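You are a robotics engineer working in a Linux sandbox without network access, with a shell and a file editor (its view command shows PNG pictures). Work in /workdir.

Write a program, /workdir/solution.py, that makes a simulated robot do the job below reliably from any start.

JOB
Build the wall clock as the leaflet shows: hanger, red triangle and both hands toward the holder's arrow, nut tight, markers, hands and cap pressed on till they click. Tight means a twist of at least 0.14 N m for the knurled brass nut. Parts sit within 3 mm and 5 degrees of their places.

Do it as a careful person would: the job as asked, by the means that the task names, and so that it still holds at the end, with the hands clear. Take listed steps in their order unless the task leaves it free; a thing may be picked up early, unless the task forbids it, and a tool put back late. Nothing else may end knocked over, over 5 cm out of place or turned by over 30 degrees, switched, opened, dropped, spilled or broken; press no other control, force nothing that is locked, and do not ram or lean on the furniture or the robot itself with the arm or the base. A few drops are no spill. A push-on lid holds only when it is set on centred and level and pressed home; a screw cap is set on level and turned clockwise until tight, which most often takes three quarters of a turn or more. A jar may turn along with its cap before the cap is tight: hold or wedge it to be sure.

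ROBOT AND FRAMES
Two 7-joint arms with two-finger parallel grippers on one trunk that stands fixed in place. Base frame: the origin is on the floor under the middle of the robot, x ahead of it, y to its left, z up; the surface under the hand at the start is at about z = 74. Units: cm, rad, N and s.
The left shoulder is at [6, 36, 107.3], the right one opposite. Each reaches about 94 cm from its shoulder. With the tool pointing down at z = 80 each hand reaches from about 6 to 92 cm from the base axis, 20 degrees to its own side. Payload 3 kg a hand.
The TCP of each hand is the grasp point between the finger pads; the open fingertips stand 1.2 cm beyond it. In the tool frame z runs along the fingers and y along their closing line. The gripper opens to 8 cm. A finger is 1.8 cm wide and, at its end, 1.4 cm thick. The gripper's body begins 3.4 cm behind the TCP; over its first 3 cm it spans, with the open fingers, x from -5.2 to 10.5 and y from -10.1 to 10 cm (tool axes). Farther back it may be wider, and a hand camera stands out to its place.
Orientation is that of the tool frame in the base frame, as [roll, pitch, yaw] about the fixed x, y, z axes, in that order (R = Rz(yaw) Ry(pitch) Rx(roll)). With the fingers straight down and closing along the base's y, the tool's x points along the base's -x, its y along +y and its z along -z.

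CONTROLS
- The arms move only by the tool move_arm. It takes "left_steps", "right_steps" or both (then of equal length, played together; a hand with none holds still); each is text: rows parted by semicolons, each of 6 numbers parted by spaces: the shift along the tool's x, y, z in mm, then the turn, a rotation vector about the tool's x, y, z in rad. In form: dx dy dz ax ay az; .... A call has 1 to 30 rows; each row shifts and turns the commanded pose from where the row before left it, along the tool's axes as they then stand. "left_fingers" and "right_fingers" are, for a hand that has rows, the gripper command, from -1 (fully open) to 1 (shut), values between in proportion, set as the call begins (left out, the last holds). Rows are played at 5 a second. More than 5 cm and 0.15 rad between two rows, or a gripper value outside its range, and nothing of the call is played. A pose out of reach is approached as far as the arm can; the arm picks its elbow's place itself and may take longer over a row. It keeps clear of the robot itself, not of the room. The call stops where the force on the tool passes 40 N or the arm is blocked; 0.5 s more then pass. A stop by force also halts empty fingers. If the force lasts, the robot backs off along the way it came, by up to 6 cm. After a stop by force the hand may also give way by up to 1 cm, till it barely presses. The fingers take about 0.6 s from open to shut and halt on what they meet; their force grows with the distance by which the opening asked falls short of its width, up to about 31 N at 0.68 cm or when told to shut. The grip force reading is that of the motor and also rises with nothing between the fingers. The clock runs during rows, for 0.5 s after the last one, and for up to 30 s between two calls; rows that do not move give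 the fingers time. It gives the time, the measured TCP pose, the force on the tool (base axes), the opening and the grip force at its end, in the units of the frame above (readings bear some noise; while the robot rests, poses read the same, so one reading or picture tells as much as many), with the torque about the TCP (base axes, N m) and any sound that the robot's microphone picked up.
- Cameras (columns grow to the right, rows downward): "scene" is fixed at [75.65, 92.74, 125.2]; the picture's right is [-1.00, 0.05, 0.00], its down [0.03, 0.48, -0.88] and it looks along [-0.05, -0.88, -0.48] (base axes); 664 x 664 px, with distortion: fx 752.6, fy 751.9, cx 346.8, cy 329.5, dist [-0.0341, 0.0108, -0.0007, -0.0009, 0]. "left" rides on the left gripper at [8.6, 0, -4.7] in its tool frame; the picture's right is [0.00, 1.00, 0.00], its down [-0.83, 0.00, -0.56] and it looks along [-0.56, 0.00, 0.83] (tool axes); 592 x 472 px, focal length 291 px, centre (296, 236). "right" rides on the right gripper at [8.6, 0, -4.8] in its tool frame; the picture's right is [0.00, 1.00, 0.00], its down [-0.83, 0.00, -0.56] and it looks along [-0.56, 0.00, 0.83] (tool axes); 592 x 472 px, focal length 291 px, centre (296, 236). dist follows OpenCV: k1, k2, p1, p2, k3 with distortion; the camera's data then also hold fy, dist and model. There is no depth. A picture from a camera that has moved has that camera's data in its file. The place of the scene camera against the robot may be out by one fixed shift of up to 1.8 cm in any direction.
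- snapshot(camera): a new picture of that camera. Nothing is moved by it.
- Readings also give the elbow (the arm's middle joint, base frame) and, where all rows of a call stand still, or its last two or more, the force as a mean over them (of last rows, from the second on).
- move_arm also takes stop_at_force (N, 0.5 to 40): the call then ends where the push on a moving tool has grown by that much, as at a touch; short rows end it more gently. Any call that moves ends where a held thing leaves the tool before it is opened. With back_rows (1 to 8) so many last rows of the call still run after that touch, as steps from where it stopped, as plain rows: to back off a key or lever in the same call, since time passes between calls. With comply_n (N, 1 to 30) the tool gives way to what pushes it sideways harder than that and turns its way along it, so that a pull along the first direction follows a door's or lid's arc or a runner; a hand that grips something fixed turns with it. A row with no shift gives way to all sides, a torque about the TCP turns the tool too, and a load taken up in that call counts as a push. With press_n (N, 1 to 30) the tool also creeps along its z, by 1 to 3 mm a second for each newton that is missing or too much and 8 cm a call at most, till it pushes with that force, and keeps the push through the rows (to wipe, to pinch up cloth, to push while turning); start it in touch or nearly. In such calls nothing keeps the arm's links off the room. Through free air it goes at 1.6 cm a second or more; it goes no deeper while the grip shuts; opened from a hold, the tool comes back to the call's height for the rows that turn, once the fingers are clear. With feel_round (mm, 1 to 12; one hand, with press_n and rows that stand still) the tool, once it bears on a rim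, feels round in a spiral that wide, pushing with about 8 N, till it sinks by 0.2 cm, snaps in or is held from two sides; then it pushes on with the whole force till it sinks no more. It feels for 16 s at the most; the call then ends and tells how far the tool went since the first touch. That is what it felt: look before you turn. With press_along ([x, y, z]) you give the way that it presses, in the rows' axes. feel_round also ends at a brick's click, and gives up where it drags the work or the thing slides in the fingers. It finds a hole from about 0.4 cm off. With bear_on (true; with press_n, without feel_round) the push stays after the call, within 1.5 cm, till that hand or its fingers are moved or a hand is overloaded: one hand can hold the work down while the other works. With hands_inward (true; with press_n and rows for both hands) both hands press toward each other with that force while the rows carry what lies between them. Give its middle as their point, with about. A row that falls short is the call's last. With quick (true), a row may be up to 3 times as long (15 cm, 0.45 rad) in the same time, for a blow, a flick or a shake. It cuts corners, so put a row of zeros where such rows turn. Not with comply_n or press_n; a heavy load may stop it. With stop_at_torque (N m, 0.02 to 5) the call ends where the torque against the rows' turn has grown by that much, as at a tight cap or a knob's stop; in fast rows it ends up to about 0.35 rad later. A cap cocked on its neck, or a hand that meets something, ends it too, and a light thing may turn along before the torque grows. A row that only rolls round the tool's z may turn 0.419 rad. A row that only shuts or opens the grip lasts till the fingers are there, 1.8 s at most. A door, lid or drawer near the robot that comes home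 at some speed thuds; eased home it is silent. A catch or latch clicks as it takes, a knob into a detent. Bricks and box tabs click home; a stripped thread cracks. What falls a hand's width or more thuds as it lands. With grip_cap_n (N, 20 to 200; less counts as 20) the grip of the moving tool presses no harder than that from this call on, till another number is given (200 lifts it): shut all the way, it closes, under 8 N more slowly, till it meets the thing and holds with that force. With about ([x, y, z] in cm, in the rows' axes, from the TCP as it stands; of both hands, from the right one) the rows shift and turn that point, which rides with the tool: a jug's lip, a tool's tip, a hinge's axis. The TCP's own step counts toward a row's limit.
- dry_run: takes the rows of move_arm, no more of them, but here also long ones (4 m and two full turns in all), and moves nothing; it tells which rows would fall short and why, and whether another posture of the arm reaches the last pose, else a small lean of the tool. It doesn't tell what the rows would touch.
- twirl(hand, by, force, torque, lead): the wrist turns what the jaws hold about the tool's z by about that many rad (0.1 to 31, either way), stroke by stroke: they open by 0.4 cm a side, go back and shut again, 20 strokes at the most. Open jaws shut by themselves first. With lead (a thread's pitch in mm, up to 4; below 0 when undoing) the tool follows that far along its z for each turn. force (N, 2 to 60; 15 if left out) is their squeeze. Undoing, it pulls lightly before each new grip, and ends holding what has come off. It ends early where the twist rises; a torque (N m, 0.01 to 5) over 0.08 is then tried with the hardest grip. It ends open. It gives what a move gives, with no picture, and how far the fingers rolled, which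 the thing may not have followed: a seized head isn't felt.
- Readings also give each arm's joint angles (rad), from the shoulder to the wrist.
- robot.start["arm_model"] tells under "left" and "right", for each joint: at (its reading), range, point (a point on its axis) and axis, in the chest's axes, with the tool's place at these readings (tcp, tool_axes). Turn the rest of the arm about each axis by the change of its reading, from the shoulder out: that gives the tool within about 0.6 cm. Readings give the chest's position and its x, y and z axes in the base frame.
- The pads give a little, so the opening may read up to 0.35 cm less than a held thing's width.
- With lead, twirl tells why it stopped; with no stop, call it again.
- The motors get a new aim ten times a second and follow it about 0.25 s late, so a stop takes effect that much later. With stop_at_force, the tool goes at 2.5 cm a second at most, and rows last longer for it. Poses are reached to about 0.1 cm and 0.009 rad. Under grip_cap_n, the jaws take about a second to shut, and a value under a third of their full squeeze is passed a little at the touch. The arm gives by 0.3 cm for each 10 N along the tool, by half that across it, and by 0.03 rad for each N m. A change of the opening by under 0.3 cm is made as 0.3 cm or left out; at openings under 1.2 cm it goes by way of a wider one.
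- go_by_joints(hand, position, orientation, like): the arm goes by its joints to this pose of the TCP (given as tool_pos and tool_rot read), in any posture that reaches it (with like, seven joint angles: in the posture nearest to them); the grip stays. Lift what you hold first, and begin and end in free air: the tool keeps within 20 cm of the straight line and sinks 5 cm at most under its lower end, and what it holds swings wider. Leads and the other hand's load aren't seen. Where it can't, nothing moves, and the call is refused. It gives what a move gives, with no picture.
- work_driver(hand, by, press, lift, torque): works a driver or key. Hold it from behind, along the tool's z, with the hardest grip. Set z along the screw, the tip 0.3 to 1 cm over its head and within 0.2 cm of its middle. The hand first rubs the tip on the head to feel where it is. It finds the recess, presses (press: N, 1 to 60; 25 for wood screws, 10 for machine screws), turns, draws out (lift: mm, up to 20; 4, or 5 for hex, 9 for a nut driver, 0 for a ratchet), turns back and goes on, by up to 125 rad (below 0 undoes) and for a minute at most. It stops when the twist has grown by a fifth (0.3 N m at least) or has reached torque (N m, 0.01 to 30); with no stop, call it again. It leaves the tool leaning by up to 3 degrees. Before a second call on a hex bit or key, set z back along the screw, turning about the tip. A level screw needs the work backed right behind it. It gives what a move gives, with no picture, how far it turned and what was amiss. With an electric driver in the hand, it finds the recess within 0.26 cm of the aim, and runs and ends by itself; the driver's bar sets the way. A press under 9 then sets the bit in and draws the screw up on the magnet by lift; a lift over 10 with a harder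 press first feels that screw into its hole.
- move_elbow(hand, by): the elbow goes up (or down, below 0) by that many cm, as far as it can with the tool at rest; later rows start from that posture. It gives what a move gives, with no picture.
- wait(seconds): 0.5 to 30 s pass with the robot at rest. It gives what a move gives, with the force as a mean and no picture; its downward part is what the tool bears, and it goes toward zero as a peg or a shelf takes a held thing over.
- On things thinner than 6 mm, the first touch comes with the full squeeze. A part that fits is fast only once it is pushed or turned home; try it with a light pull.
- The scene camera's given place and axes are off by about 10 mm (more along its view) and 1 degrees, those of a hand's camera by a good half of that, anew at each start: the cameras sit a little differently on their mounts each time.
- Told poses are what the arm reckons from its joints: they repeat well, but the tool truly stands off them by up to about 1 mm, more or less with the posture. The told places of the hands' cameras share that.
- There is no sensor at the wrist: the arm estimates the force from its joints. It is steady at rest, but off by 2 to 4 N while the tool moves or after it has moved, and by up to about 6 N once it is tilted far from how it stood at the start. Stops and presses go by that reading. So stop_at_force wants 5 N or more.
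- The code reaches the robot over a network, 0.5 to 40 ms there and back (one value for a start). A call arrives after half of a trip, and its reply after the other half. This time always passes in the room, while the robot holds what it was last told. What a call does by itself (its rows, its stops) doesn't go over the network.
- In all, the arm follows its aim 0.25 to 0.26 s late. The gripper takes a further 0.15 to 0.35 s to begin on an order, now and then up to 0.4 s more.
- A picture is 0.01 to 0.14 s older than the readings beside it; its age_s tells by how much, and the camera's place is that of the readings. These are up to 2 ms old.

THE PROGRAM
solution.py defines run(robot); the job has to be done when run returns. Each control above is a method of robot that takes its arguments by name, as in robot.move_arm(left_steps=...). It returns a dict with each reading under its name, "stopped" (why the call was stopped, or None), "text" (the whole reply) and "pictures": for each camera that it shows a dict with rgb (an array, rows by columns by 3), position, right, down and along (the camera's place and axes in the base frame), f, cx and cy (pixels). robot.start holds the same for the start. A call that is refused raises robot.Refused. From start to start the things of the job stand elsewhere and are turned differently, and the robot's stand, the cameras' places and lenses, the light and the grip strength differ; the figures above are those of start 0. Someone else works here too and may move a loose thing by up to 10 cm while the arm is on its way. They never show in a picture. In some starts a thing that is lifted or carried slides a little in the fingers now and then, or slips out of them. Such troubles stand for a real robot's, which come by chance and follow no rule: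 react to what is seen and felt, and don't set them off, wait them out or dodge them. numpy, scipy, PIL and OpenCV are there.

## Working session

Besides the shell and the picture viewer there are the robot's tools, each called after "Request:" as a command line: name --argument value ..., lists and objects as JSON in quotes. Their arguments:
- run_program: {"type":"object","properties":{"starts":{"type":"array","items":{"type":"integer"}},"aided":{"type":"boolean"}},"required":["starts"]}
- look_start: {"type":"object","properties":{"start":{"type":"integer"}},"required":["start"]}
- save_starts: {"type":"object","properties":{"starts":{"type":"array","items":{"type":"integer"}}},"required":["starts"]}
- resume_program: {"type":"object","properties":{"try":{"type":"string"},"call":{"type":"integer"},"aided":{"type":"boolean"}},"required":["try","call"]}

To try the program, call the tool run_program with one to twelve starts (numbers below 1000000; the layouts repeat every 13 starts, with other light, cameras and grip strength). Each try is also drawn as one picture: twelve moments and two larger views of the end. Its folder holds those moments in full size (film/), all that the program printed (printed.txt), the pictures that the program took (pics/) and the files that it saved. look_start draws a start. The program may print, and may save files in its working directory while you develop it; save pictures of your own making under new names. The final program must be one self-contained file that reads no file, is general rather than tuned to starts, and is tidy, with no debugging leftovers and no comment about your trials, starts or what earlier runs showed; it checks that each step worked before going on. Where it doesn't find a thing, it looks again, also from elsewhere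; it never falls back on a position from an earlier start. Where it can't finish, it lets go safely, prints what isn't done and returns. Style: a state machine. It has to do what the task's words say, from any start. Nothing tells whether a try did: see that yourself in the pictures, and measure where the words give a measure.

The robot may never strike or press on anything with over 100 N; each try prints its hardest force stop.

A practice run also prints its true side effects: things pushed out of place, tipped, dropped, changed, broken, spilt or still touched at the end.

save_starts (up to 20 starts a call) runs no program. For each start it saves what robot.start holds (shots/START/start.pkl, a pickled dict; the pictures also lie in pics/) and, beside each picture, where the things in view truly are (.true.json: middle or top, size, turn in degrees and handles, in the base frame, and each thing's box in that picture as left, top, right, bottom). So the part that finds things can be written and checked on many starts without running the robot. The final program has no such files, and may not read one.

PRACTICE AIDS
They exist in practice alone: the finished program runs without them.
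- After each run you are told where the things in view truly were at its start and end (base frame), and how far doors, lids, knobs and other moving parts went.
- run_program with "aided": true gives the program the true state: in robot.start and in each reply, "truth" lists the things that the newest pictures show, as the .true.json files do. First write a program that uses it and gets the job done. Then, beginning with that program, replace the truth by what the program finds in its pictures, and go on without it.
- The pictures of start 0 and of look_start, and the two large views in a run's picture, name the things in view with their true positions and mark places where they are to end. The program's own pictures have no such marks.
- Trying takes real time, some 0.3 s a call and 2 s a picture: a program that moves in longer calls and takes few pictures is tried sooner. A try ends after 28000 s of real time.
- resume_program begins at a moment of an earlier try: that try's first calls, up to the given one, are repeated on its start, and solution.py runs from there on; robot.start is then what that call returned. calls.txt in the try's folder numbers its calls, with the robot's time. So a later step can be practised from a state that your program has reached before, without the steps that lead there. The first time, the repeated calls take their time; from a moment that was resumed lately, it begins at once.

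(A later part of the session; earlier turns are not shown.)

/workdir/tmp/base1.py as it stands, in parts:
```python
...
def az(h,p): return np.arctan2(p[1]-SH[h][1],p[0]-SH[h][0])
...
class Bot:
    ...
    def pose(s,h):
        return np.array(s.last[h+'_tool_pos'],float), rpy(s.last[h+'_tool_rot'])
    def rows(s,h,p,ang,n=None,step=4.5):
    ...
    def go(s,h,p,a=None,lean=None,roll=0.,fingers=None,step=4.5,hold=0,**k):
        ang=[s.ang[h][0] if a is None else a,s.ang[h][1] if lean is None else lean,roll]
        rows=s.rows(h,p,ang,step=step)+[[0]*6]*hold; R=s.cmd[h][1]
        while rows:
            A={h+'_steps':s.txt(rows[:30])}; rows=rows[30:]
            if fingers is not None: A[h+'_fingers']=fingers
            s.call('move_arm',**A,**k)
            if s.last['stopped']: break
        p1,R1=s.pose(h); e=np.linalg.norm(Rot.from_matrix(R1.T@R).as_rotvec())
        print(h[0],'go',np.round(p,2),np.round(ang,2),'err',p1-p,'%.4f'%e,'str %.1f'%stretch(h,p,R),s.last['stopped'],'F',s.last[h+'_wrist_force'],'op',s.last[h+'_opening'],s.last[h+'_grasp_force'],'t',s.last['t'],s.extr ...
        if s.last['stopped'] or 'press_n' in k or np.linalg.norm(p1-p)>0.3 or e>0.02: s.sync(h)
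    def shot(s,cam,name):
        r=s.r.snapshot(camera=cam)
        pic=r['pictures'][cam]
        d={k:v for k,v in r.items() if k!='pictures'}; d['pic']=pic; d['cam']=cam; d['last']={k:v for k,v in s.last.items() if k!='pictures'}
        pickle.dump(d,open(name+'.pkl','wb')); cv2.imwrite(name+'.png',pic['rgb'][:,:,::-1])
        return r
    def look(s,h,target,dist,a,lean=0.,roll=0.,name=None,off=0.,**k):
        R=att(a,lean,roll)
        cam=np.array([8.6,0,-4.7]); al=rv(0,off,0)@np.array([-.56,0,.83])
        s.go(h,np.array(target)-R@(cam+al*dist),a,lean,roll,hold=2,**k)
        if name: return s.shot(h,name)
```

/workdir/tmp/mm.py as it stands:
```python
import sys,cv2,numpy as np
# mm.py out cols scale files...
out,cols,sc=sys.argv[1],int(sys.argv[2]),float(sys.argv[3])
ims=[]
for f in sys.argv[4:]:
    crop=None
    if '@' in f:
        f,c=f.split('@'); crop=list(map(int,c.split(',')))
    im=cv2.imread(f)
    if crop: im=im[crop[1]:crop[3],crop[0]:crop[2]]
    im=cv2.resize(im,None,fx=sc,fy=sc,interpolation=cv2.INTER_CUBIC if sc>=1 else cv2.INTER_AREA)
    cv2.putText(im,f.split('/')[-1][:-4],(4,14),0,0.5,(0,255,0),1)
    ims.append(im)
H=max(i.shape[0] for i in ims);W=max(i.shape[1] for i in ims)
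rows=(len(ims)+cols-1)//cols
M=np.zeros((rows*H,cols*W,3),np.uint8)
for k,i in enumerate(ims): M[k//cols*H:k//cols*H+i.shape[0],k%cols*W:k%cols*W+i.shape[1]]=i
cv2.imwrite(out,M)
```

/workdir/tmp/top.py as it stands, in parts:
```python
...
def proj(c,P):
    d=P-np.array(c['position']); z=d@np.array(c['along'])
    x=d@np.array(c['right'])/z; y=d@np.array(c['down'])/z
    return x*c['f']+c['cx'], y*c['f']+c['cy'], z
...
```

View /workdir/tmp/a.png

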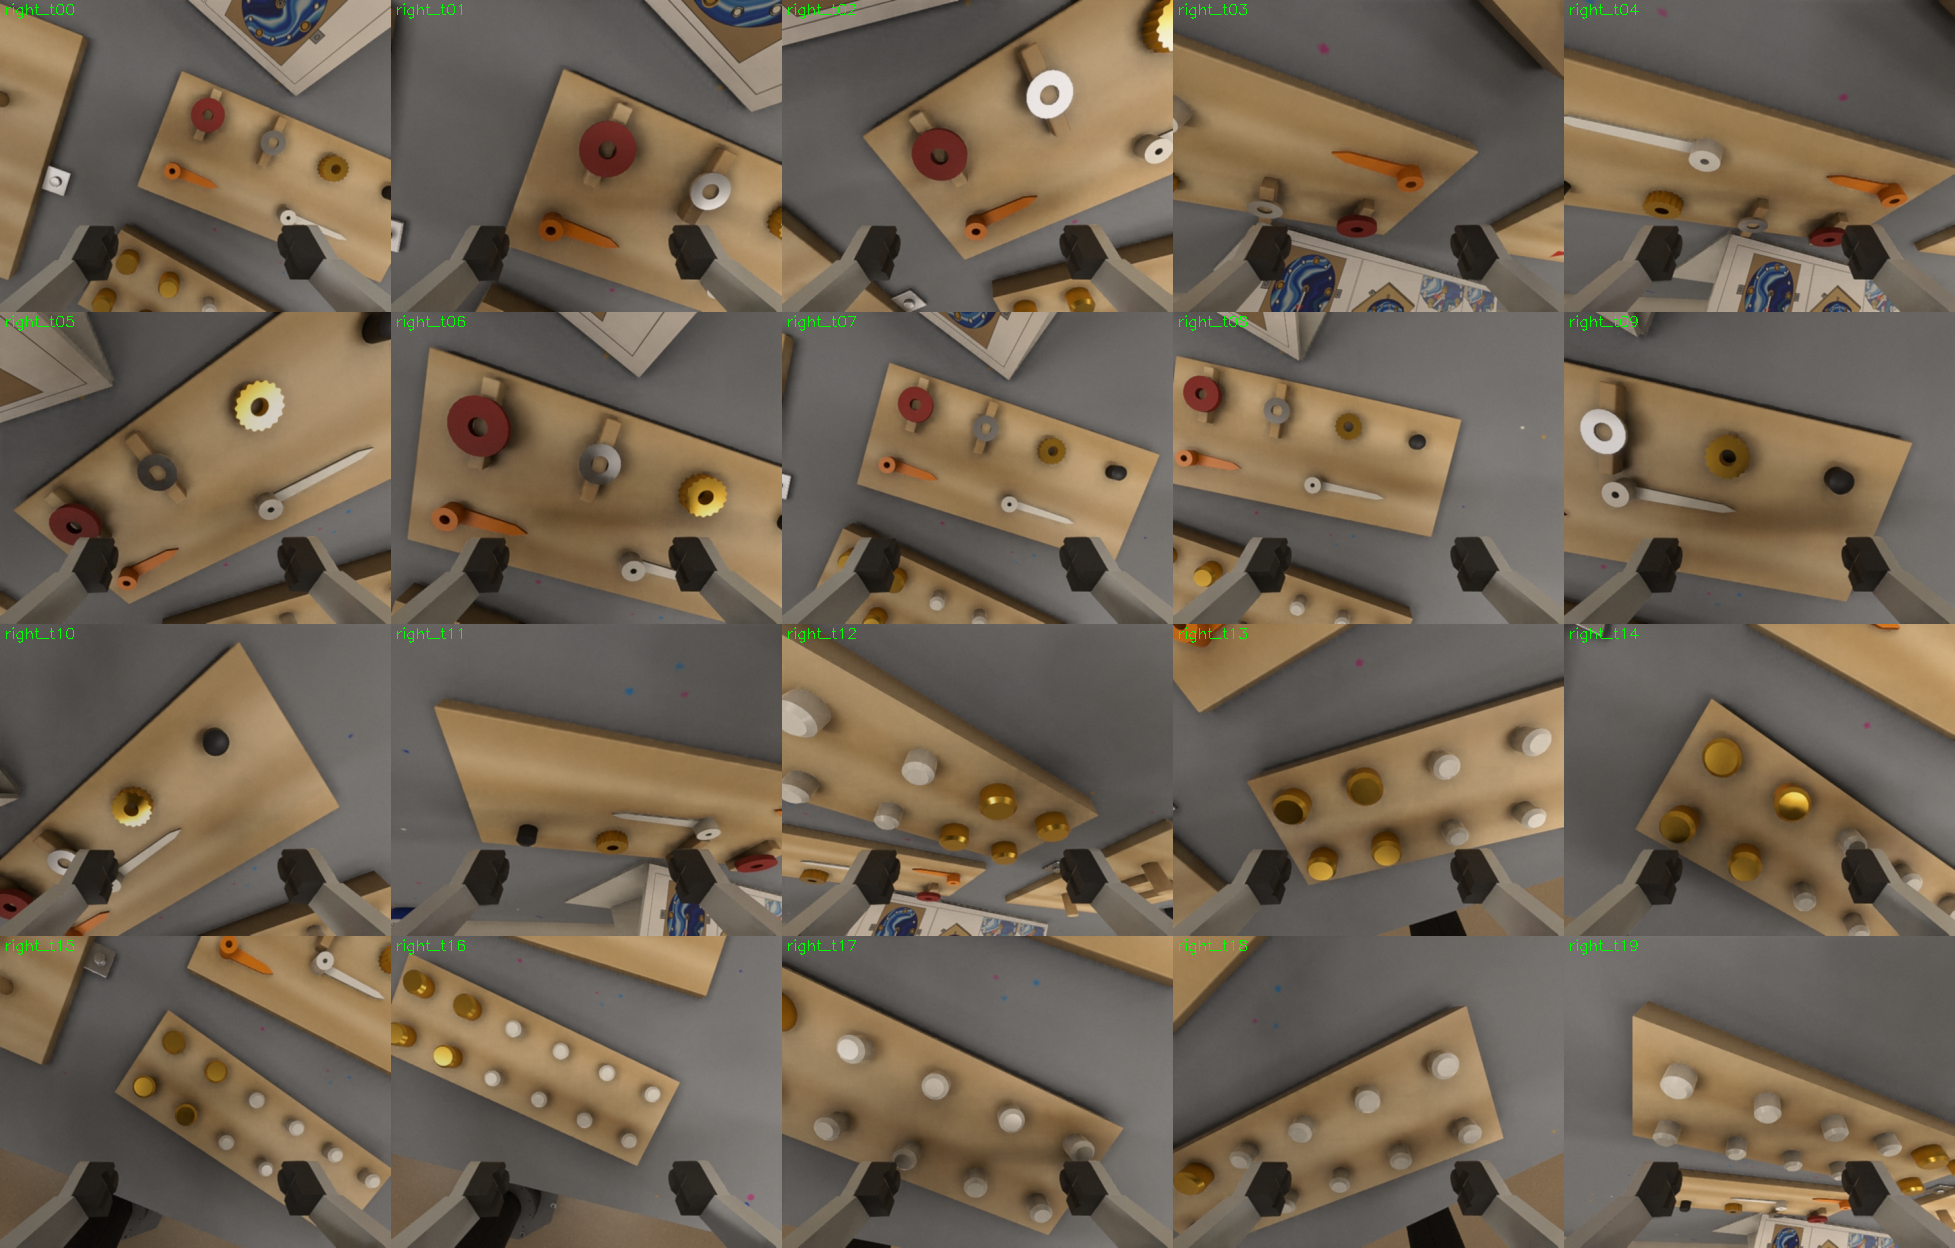

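View /workdir/tmp/b.png

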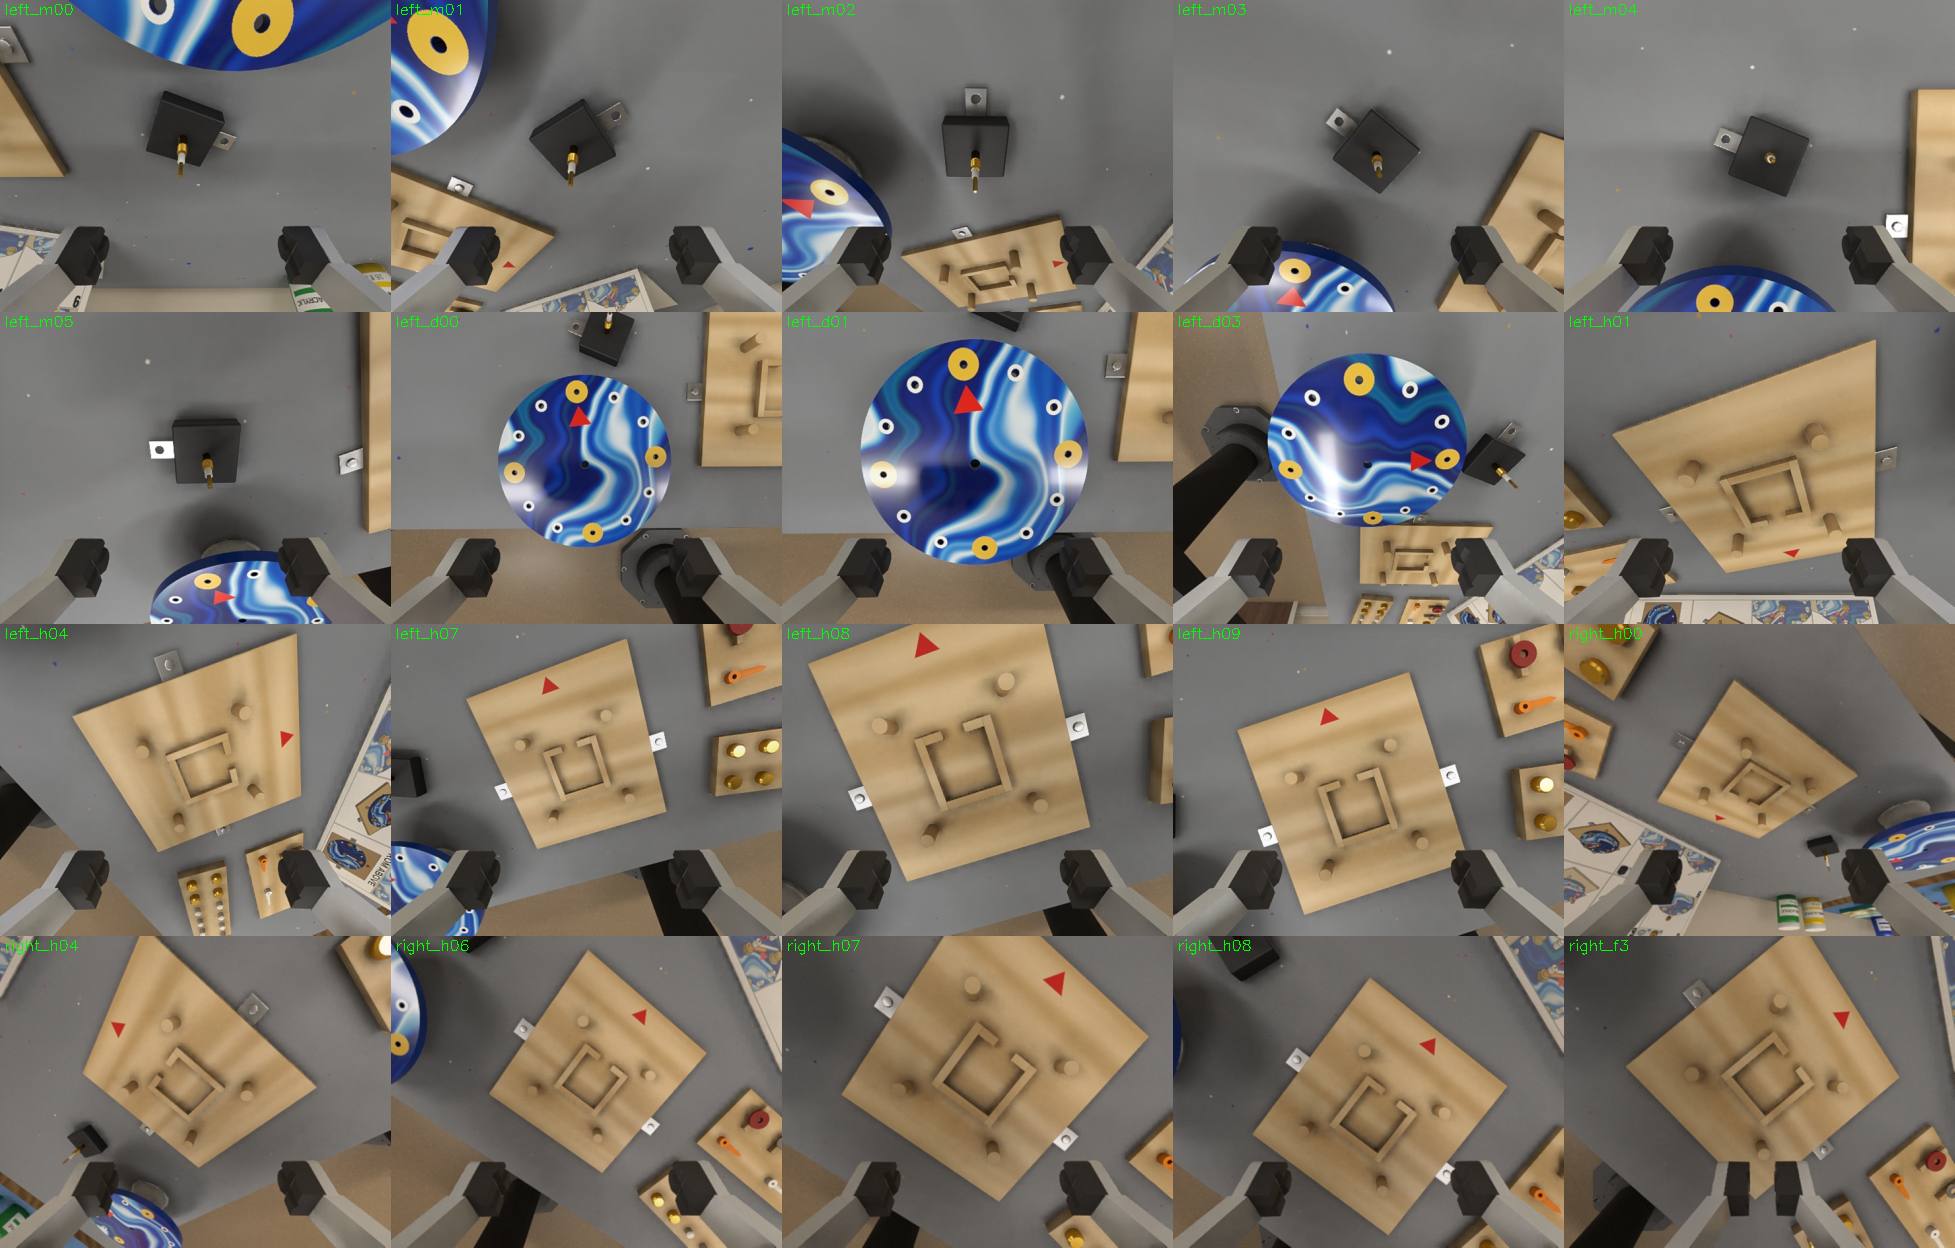

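```bash
cd /workdir; cat > tmp/vis0.py <<'E'
import numpy as np, cv2, pickle, glob
from scipy.spatial.transform import Rotation as Rot
from scipy.optimize import least_squares
from scipy.ndimage import map_coordinates, gaussian_filter1d
np.set_printoptions(precision=3,suppress=True,linewidth=160)
def rvm(v): return Rot.from_rotvec(v).as_matrix()
def ortho(M):
    U,_,Vt=np.linalg.svd(M); return U@Vt
class V:
    def __init__(s,f):
        d=pickle.load(open(f,'rb')); p=d['pic']; s.d=d; s.name=f.split('/')[-1][:-4]; s.h=d['cam']
        s.rgb=p['rgb'].astype(np.float32); s.C0=np.array(p['position'],float)
        s.R0=ortho(np.array([p['right'],p['down'],p['along']],float).T); s.f=p['f']; s.c=np.array([p['cx'],p['cy']])
        L=d['last']; s.tp=np.array(L[s.h+'_tool_pos']); s.tR=Rot.from_euler('xyz',L[s.h+'_tool_rot']).as_matrix(); s.op=L[s.h+'_opening']
        s.set(np.zeros(6))
    def set(s,X):
        s.C=s.C0+s.R0@X[:3]; s.R=s.R0@rvm(X[3:6])
    def proj(s,P):
        q=(np.asarray(P,float)-s.C)@s.R; return q[...,:2]/q[...,2:]*s.f+s.c
    def plane(s,uv,z):
        uv=np.asarray(uv,float); d=np.concatenate([(uv-s.c)/s.f,np.ones(uv.shape[:-1]+(1,))],-1)@s.R.T
        return s.C+d*((z-s.C[2])/d[...,2:])
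    def top(s,x,y,z,half,S,yaw=0):
        g=np.arange(-half,half+1e-6,1/S); A,B=np.meshgrid(-g,-g,indexing='ij')
        c,sn=np.cos(yaw),np.sin(yaw)
        uv=s.proj(np.dstack([x+c*A-sn*B,y+sn*A+c*B,0*A+z])).astype('f')
        return cv2.remap(s.rgb,uv[...,0],uv[...,1],cv2.INTER_CUBIC).clip(0,255).astype(np.uint8)
def edges(F,uv,n,reach,sign=1):
    t=np.arange(-reach-2,reach+2.01,0.5); tg=np.c_[-n[:,1],n[:,0]]
    pr=0
    for k in (-1,0,1):
        q=uv[:,None]+t[None,:,None]*n[:,None]+k*tg[:,None]
        pr=pr+map_coordinates(F,[q[...,1],q[...,0]],order=1,mode='nearest')/3
    g=gaussian_filter1d(pr,1.5,axis=1,order=1)*2
    g=g*sign if sign else np.abs(g)
    i=np.argmax(g[:,4:-4],1)+4; r=np.arange(len(uv)); a,b,c=g[r,i-1],g[r,i],g[r,i+1]
    den=a-2*b+c; ok=(b>=a)&(b>=c)&(den<-1e-6)
    off=t[i]+0.25*(a-c)/np.where(ok,den,-1)
    H,W=F.shape; q=uv+off[:,None]*n
    ok&=(q[:,0]>3)&(q[:,0]<W-4)&(q[:,1]>3)&(q[:,1]<H-4)
    return q,b*ok
E
cat > tmp/cal0.py <<'E'
from vis0 import *
import sys
R=sys.argv[1]
def rect(L,W,n=40):
    t=(np.arange(n)+.5)/n*1.9-.95; o=np.ones(n)
    P=np.vstack([np.c_[o*L/2,t*W/2],np.c_[-o*L/2,t*W/2],np.c_[t*L/2,o*W/2],np.c_[t*L/2,-o*W/2]])
    N=np.repeat([[1,0],[-1,0],[0,1],[0,-1]],n,0)
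    return np.c_[P,0*P[:,0]],np.c_[N,0*N[:,0]]
res={}
for h in ('left','right'):
    vs=[V(f) for f in sorted(glob.glob(f'{R}/{h}_h*.pkl'))]
    x=np.r_[np.zeros(6),72.3,14.5,74.8,0,0,0,24,21.4,0,0,0]
    def model(x):
        P,N=rect(x[12],x[13]); Q=rvm(x[9:12]); return P@Q.T+x[6:9],N@Q.T
    def setv(v,x):
        v.set(x[:6]); v.f=291.4+x[14]; v.c=np.array([296,236.])+x[15:17]
    for reach in (25,15,8,4,3,2,2):
        P,N=model(x); obs=[]
        for v in vs:
            setv(v,x); uv=v.proj(P); T=np.cross(N,[0,0,1]); t=v.proj(P+.01*T)-uv; n=np.c_[t[:,1],-t[:,0]]; n/=np.linalg.norm(n,axis=1)[:,None]
            n*=np.sign(((v.proj(P+.01*N)-uv)*n).sum(1))[:,None]
            q,s=edges(v.rgb[...,0]-v.rgb[...,2],uv,n,reach,-1)
            hid=((v.C-P)*N).sum(1)<0
            m=(s>8)&(hid|(reach>10)); obs.append((q[m],n[m],m))
        free=np.ones(17,bool); free[14:]=reach<4
        if len(sys.argv)>2: free[14]=False
        def fun(y,sep=False):
            z=x.copy(); z[free]=y; P,N=model(z); o=[]
            for v,(q,n,m) in zip(vs,obs):
                setv(v,z); o.append(((v.proj(P[m])-q)*n).sum(1))
            return o if sep else np.concatenate(o)
        r=least_squares(fun,x[free],loss='cauchy',f_scale=max(.3,reach/8)); x[free]=r.x
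    print(h,x[:3],np.degrees(x[3:6]),x[6:9],np.degrees(x[9:12]),x[12:])
    print([(len(o),round(float(np.median(np.abs(o))),2)) for o in fun(x[free],True)])
    res[h]=x
    print('cam in tool',[np.round(v.tR.T@(v.C0-v.tp),3) for v in vs[:4]]); print(vs[0].tR.T@vs[0].R0, vs[3].tR.T@vs[3].R0)
pickle.dump(res,open('tmp/cal0.pkl','wb'))
E
PYTHONPATH=tmp python3 tmp/cal0.py runs/005_start0;PYTHONPATH=tmp python3 tmp/cal0.py runs/005_start0 1 | grep -A1 -E '^(left|right)'
```

```text
Traceback (most recent call last):
  File "/workdir/tmp/cal0.py", line 1, in <module>
    from vis0 import *
  File "/workdir/tmp/vis0.py", line 1, in <module>
    import numpy as np, cv2, pickle, glob
ModuleNotFoundError: No module named 'cv2'
Traceback (most recent call last):
  File "/workdir/tmp/cal0.py", line 1, in <module>
    from vis0 import *
  File "/workdir/tmp/vis0.py", line 1, in <module>
    import numpy as np, cv2, pickle, glob
ModuleNotFoundError: No module named 'cv2'
```

```bash
cd /workdir; echo $PYTHONPATH; python3 tmp/cal0.py runs/005_start0; python3 tmp/cal0.py runs/005_start0 1 | grep -A1 -E '^(left|right)'
```

```text
left [0.079 0.154 0.83 ] [0.081 0.176 0.207] [74.319 15.052 74.902] [ 0.031 -0.103  0.013] [23.582 21.084 -0.447 -0.313 -0.905]
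[(120, 0.32), (111, 0.08), (120, 0.1), (120, 0.1), (120, 0.08), (137, 0.08), (136, 0.06), (160, 0.15), (132, 0.18), (155, 0.06), (144, 0.1)]
cam in tool [array([ 8.589,  0.029, -4.73 ]), array([ 8.598,  0.026, -4.73 ]), array([ 8.578,  0.025, -4.715]), array([ 8.614,  0.023, -4.709])]
[[ 0.002 -0.827 -0.563]
 [ 1.     0.002  0.001]
 [ 0.    -0.563  0.827]] [[ 0.002 -0.826 -0.563]
 [ 1.     0.002  0.001]
 [ 0.    -0.563  0.826]]
right [-0.228 -0.086  0.503] [ 0.277  0.376 -0.039] [74.285 14.996 74.562] [-0.069 -0.114  0.168] [23.606 21.098 -1.014 -0.482 -1.364]
[(80, 0.1), (80, 0.3), (80, 0.23), (120, 0.16), (119, 0.19), (152, 0.13), (160, 0.17), (138, 0.07), (160, 0.07), (153, 0.09)]
cam in tool [array([ 8.64 ,  0.002, -4.691]), array([ 8.639, -0.026, -4.68 ]), array([ 8.68 , -0.006, -4.702]), array([ 8.644,  0.022, -4.697])]
[[ 0.001 -0.827 -0.562]
 [ 1.     0.001  0.   ]
 [ 0.    -0.562  0.827]] [[ 0.001 -0.826 -0.563]
 [ 1.     0.001  0.001]
 [ 0.    -0.563  0.826]]
left [0.079 0.154 0.816] [0.048 0.171 0.203] [74.317 15.052 74.901] [ 0.033 -0.09   0.014] [23.561 21.068  0.    -0.33  -0.739]
[(120, 0.34), (111, 0.08), (120, 0.09), (120, 0.1), (120, 0.08), (137, 0.07), (136, 0.06), (160, 0.13), (132, 0.18), (155, 0.06), (144, 0.1)]
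--
right [-0.23  -0.069  0.438] [ 0.216  0.359 -0.018] [74.27  14.988 74.593] [-0.089 -0.081  0.148] [23.561 21.059  0.    -0.604 -1.047]
[(80, 0.09), (80, 0.29), (80, 0.24), (120, 0.16), (119, 0.2), (152, 0.14), (160, 0.17), (138, 0.08), (160, 0.08), (153, 0.08)]
```

```bash
cd /workdir; R=runs/005_start0; python3 tmp/mm.py tmp/a.png 3 4 $R/left_h09.png@40,330,190,472 $R/left_f1.png@150,330,300,472 $R/left_f3.png@220,330,370,472 $R/right_h08.png@410,330,560,472 $R/right_f1.png@300,330,450,472 $R/right_f4.png@220,330,370,472
```

```text
(no output)
```

View /workdir/tmp/a.png

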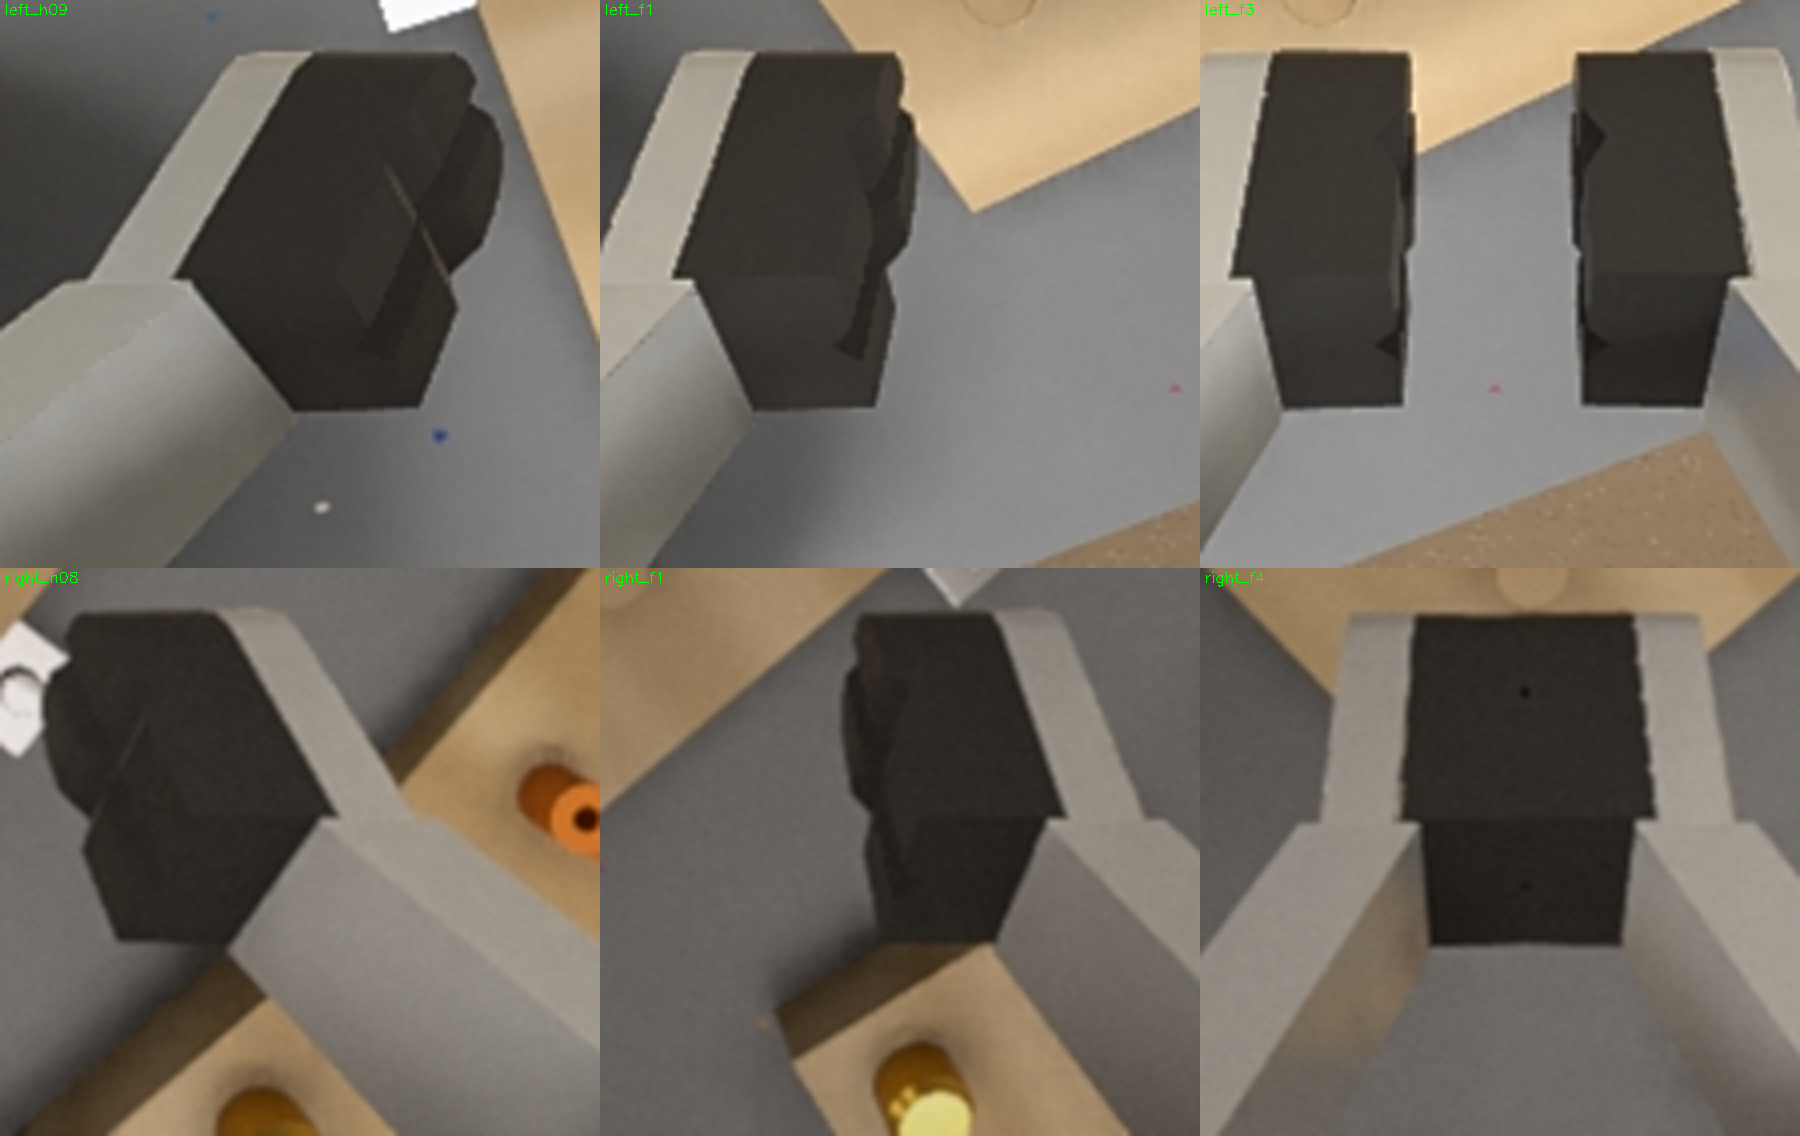

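```bash
cd /workdir; sed -i 's/s.c=np.array(\[p\[.cx.\],p\[.cy.\]\])/s.c=np.array([p["cx"],p["cy"]])-.5/' tmp/vis0.py; cat > tmp/cal1.py <<'E'
from vis0 import *
import sys
def rect(L,W,n=25):
    t=(np.arange(n)+.5)/n*1.9-.95; o=np.ones(n)
    P=np.vstack([np.c_[o*L/2,t*W/2],np.c_[-o*L/2,t*W/2],np.c_[t*L/2,o*W/2],np.c_[t*L/2,-o*W/2]])
    N=np.repeat([[1,0],[-1,0],[0,1],[0,-1]],n,0)
    return np.c_[P,0*P[:,0]],np.c_[N,0*N[:,0]]
def finger(g,op):
    # g: zA, yB, xB, yC, zC, zD ; returns points, tangents, outward
    t=np.linspace(0,1,6); o=np.ones(6); P=[];T=[];N=[]
    for s in (1,-1):
        y=op/2
        P+=[np.c_[g[6]*o,s*(y+.25+.5*t),g[0]*o],np.c_[g[2]*o,s*(y+g[1])*o,-.35+1.0*t],np.c_[-.65+1.25*t,s*(y+g[3])*o,g[4]*o],np.c_[g[7]*o,s*(y+.25+.4*t),g[5]*o]]
        T+=[np.tile(v,(6,1)) for v in ([0,1,0],[0,0,1],[1,0,0],[0,1,0])]
        N+=[np.tile(v,(6,1)) for v in ([0,0,1],[0,s,0],[0,s,0],[-1,0,0])]
    return np.vstack(P),np.vstack(T),np.vstack(N)
CAM=np.array([8.6,0,-4.72]); a=np.arctan2(.5625,.8268); RC=np.array([[0,-np.cos(a),-np.sin(a)],[1,0,0],[0,-np.sin(a),np.cos(a)]])
def projT(X,P):
    q=(P-CAM-RC@X[:3])@(RC@rvm(X[3:6])); return q[:,:2]/q[:,2:]*291.4+[295.5,235.5]
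def nrm(pr,P,T,N):
    uv=pr(P); t=pr(P+.01*T)-uv; n=np.c_[t[:,1],-t[:,0]]; n/=np.linalg.norm(n,axis=1)[:,None]
    return uv,n*np.sign(((pr(P+.01*N)-uv)*n).sum(1))[:,None]
if __name__=='__main__':
  sets=[(R,h) for R in sys.argv[1:] for h in ('left','right')]
  VS=[[V(f) for f in sorted(glob.glob(f'{R}/{h}_h*.pkl'))] for R,h in sets]
  FS=[[V(f) for f in sorted(glob.glob(f'{R}/{h}_f[0-3].pkl'))]+vs[-3:] for (R,h),vs in zip(sets,VS)]
  G=np.array([1.0,.95,.88,.8,-.6,-.6,.8,-.88,23.56,21.06])
  x=np.r_[G,np.tile(np.r_[np.zeros(6),74.3,15,74.8,0,0,0],len(sets))]
  for it,reach in enumerate((20,12,6,3,3,3,2,2,2)):
    obs=[]
    for k in range(len(sets)):
        y=x[10+12*k:22+12*k]; P,N=rect(*x[8:10]); Q=rvm(y[9:12]); P=P@Q.T+y[6:9]; N=N@Q.T; o=[];of=[]
        for v in VS[k]:
            v.set(y); uv,n=nrm(v.proj,P,np.cross(N,[0,0,1]),N); q,s=edges(v.rgb[...,0]-v.rgb[...,2],uv,n,reach,-1)
            m=(s>8)&((((v.C-P)*N).sum(1)<0)|(reach>10)); o.append((q[m],n[m],m))
        if it>=4:
          for v in FS[k]:
            uv,n=nrm(lambda P:projT(y,P),*finger(x[:8],v.op)); q,s=edges(v.rgb.mean(2),uv,n,{4:10,5:5}.get(it,reach),1); m=s>4; of.append((q[m],n[m],m))
        obs.append((o,of))
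    def fun(x,sep=False):
        out=[[(x[2]-.88)*100,(x[6]-.8)*100,(x[2]+x[7])*100,(x[4]-x[5])*3,(x[0]-1)*.1,x[1]*.001,x[3]*.001,x[4]*.001]]
        for k,(o,of) in enumerate(obs):
            y=x[10+12*k:22+12*k]; P,N=rect(*x[8:10]); P=P@rvm(y[9:12]).T+y[6:9]
            for v,(q,n,m) in zip(VS[k],o):
                v.set(y); out.append(((v.proj(P[m])-q)*n).sum(1)*.5)
            for v,(q,n,m) in zip(FS[k],of): out.append(((projT(y,finger(x[:8],v.op)[0][m])-q)*n).sum(1))
        return out if sep else np.concatenate(out)
    if it<4:
        x[8:]=least_squares(lambda z:fun(np.r_[x[:8],z]),x[8:],loss='cauchy',f_scale=max(.3,reach/10)).x
    else: x=least_squares(fun,x,loss='cauchy',f_scale=2 if it==4 else .3).x
    if it in (3,8):
        print(x[:10])
        for k,s in enumerate(sets): y=x[10+12*k:22+12*k]; print(s,y[:3],np.degrees(y[3:6]),y[6:9],np.degrees(y[9:]))
  print([round(float(np.median(np.abs(o))),2) for o in fun(x,True)])
  pickle.dump({s:x[10+12*k:22+12*k] for k,s in enumerate(sets)},open('tmp/cal1.pkl','wb'))
E
python3 tmp/cal1.py runs/005_start0
cat tmp/base1.py > solution.py; cat >> solution.py <<'E'
def run(robot):
    b=Bot(robot); pi=np.pi
    H=[73.5,15,75]
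    for h,sg in (('left',1),('right',-1)):
        a0=az(h,H); k=0
        V=[(pi,28,0,0,0),(pi,22,-.2,0,0),(2.4,24,0,0.2,0),(1.6,25,0.1,-0.2*sg,0),(1.6,22,0.5,0,0),(.8,22,.3,0,0),(0,28,0.1,0,0),(0,20,0.4,0,0),(0,24,0.8,0,-0.2),(-.3,22,0.35,0.3,0)]
        if h=='right': V=[(pi,28,-.2,0,0),(pi,25,-.35,0,0),(2.4,26,-.2,0.2,0),(1.6,25,0.1,0.3,0),(.8,22,.4,0.2,0),(0,28,0.4,0,0),(0,20,0.4,0,0),(0,24,0.8,0,-0.2),(-.3,22,0.45,-0.3,0)]
        for (da,d,lean,roll,off) in V:
            b.look(h,H,d,a0+sg*da,lean,roll,'%s_h%02d'%(h,k),off); k+=1
        for k,f in enumerate((-0.5,0,0.4,0.7)):
            b.go(h,b.cmd[h][0],roll=b.ang[h][2],fingers=f,hold=7); b.shot(h,'%s_f%d'%(h,k))
        if h=='left': b.go(h,[55,45,105],0.5,0)
E
```

```text
[ 1.     0.95   0.88   0.8   -0.6   -0.6    0.8   -0.88  23.557 21.059]
('runs/005_start0', 'left') [0.078 0.161 0.822] [0.024 0.147 0.208] [74.317 15.05  74.897] [ 0.043 -0.073  0.011]
('runs/005_start0', 'right') [-0.228 -0.06   0.451] [ 0.155  0.374 -0.021] [74.274 14.991 74.576] [-0.115 -0.052  0.152]
[ 1.039  0.942  0.913  0.801 -0.604 -0.53   0.8   -0.913 23.524 21.029]
('runs/005_start0', 'left') [0.062 0.175 0.862] [0.054 0.19  0.101] [74.312 15.05  74.89 ] [ 0.044 -0.053  0.125]
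('runs/005_start0', 'right') [-0.18   0.019  0.287] [0.116 0.275 0.134] [74.216 14.943 74.779] [-0.092 -0.017 -0.011]
[0.0, 0.12, 0.05, 0.05, 0.06, 0.05, 0.04, 0.04, 0.08, 0.1, 0.08, 0.05, 0.08, 0.18, 0.07, 0.1, 0.13, 0.13, 0.15, 0.05, 0.16, 0.19, 0.07, 0.08, 0.1, 0.06, 0.09, 0.05, 0.04, 0.1, 0.16, 0.08, 0.09, 0.09, 0.13, 0.12]
```

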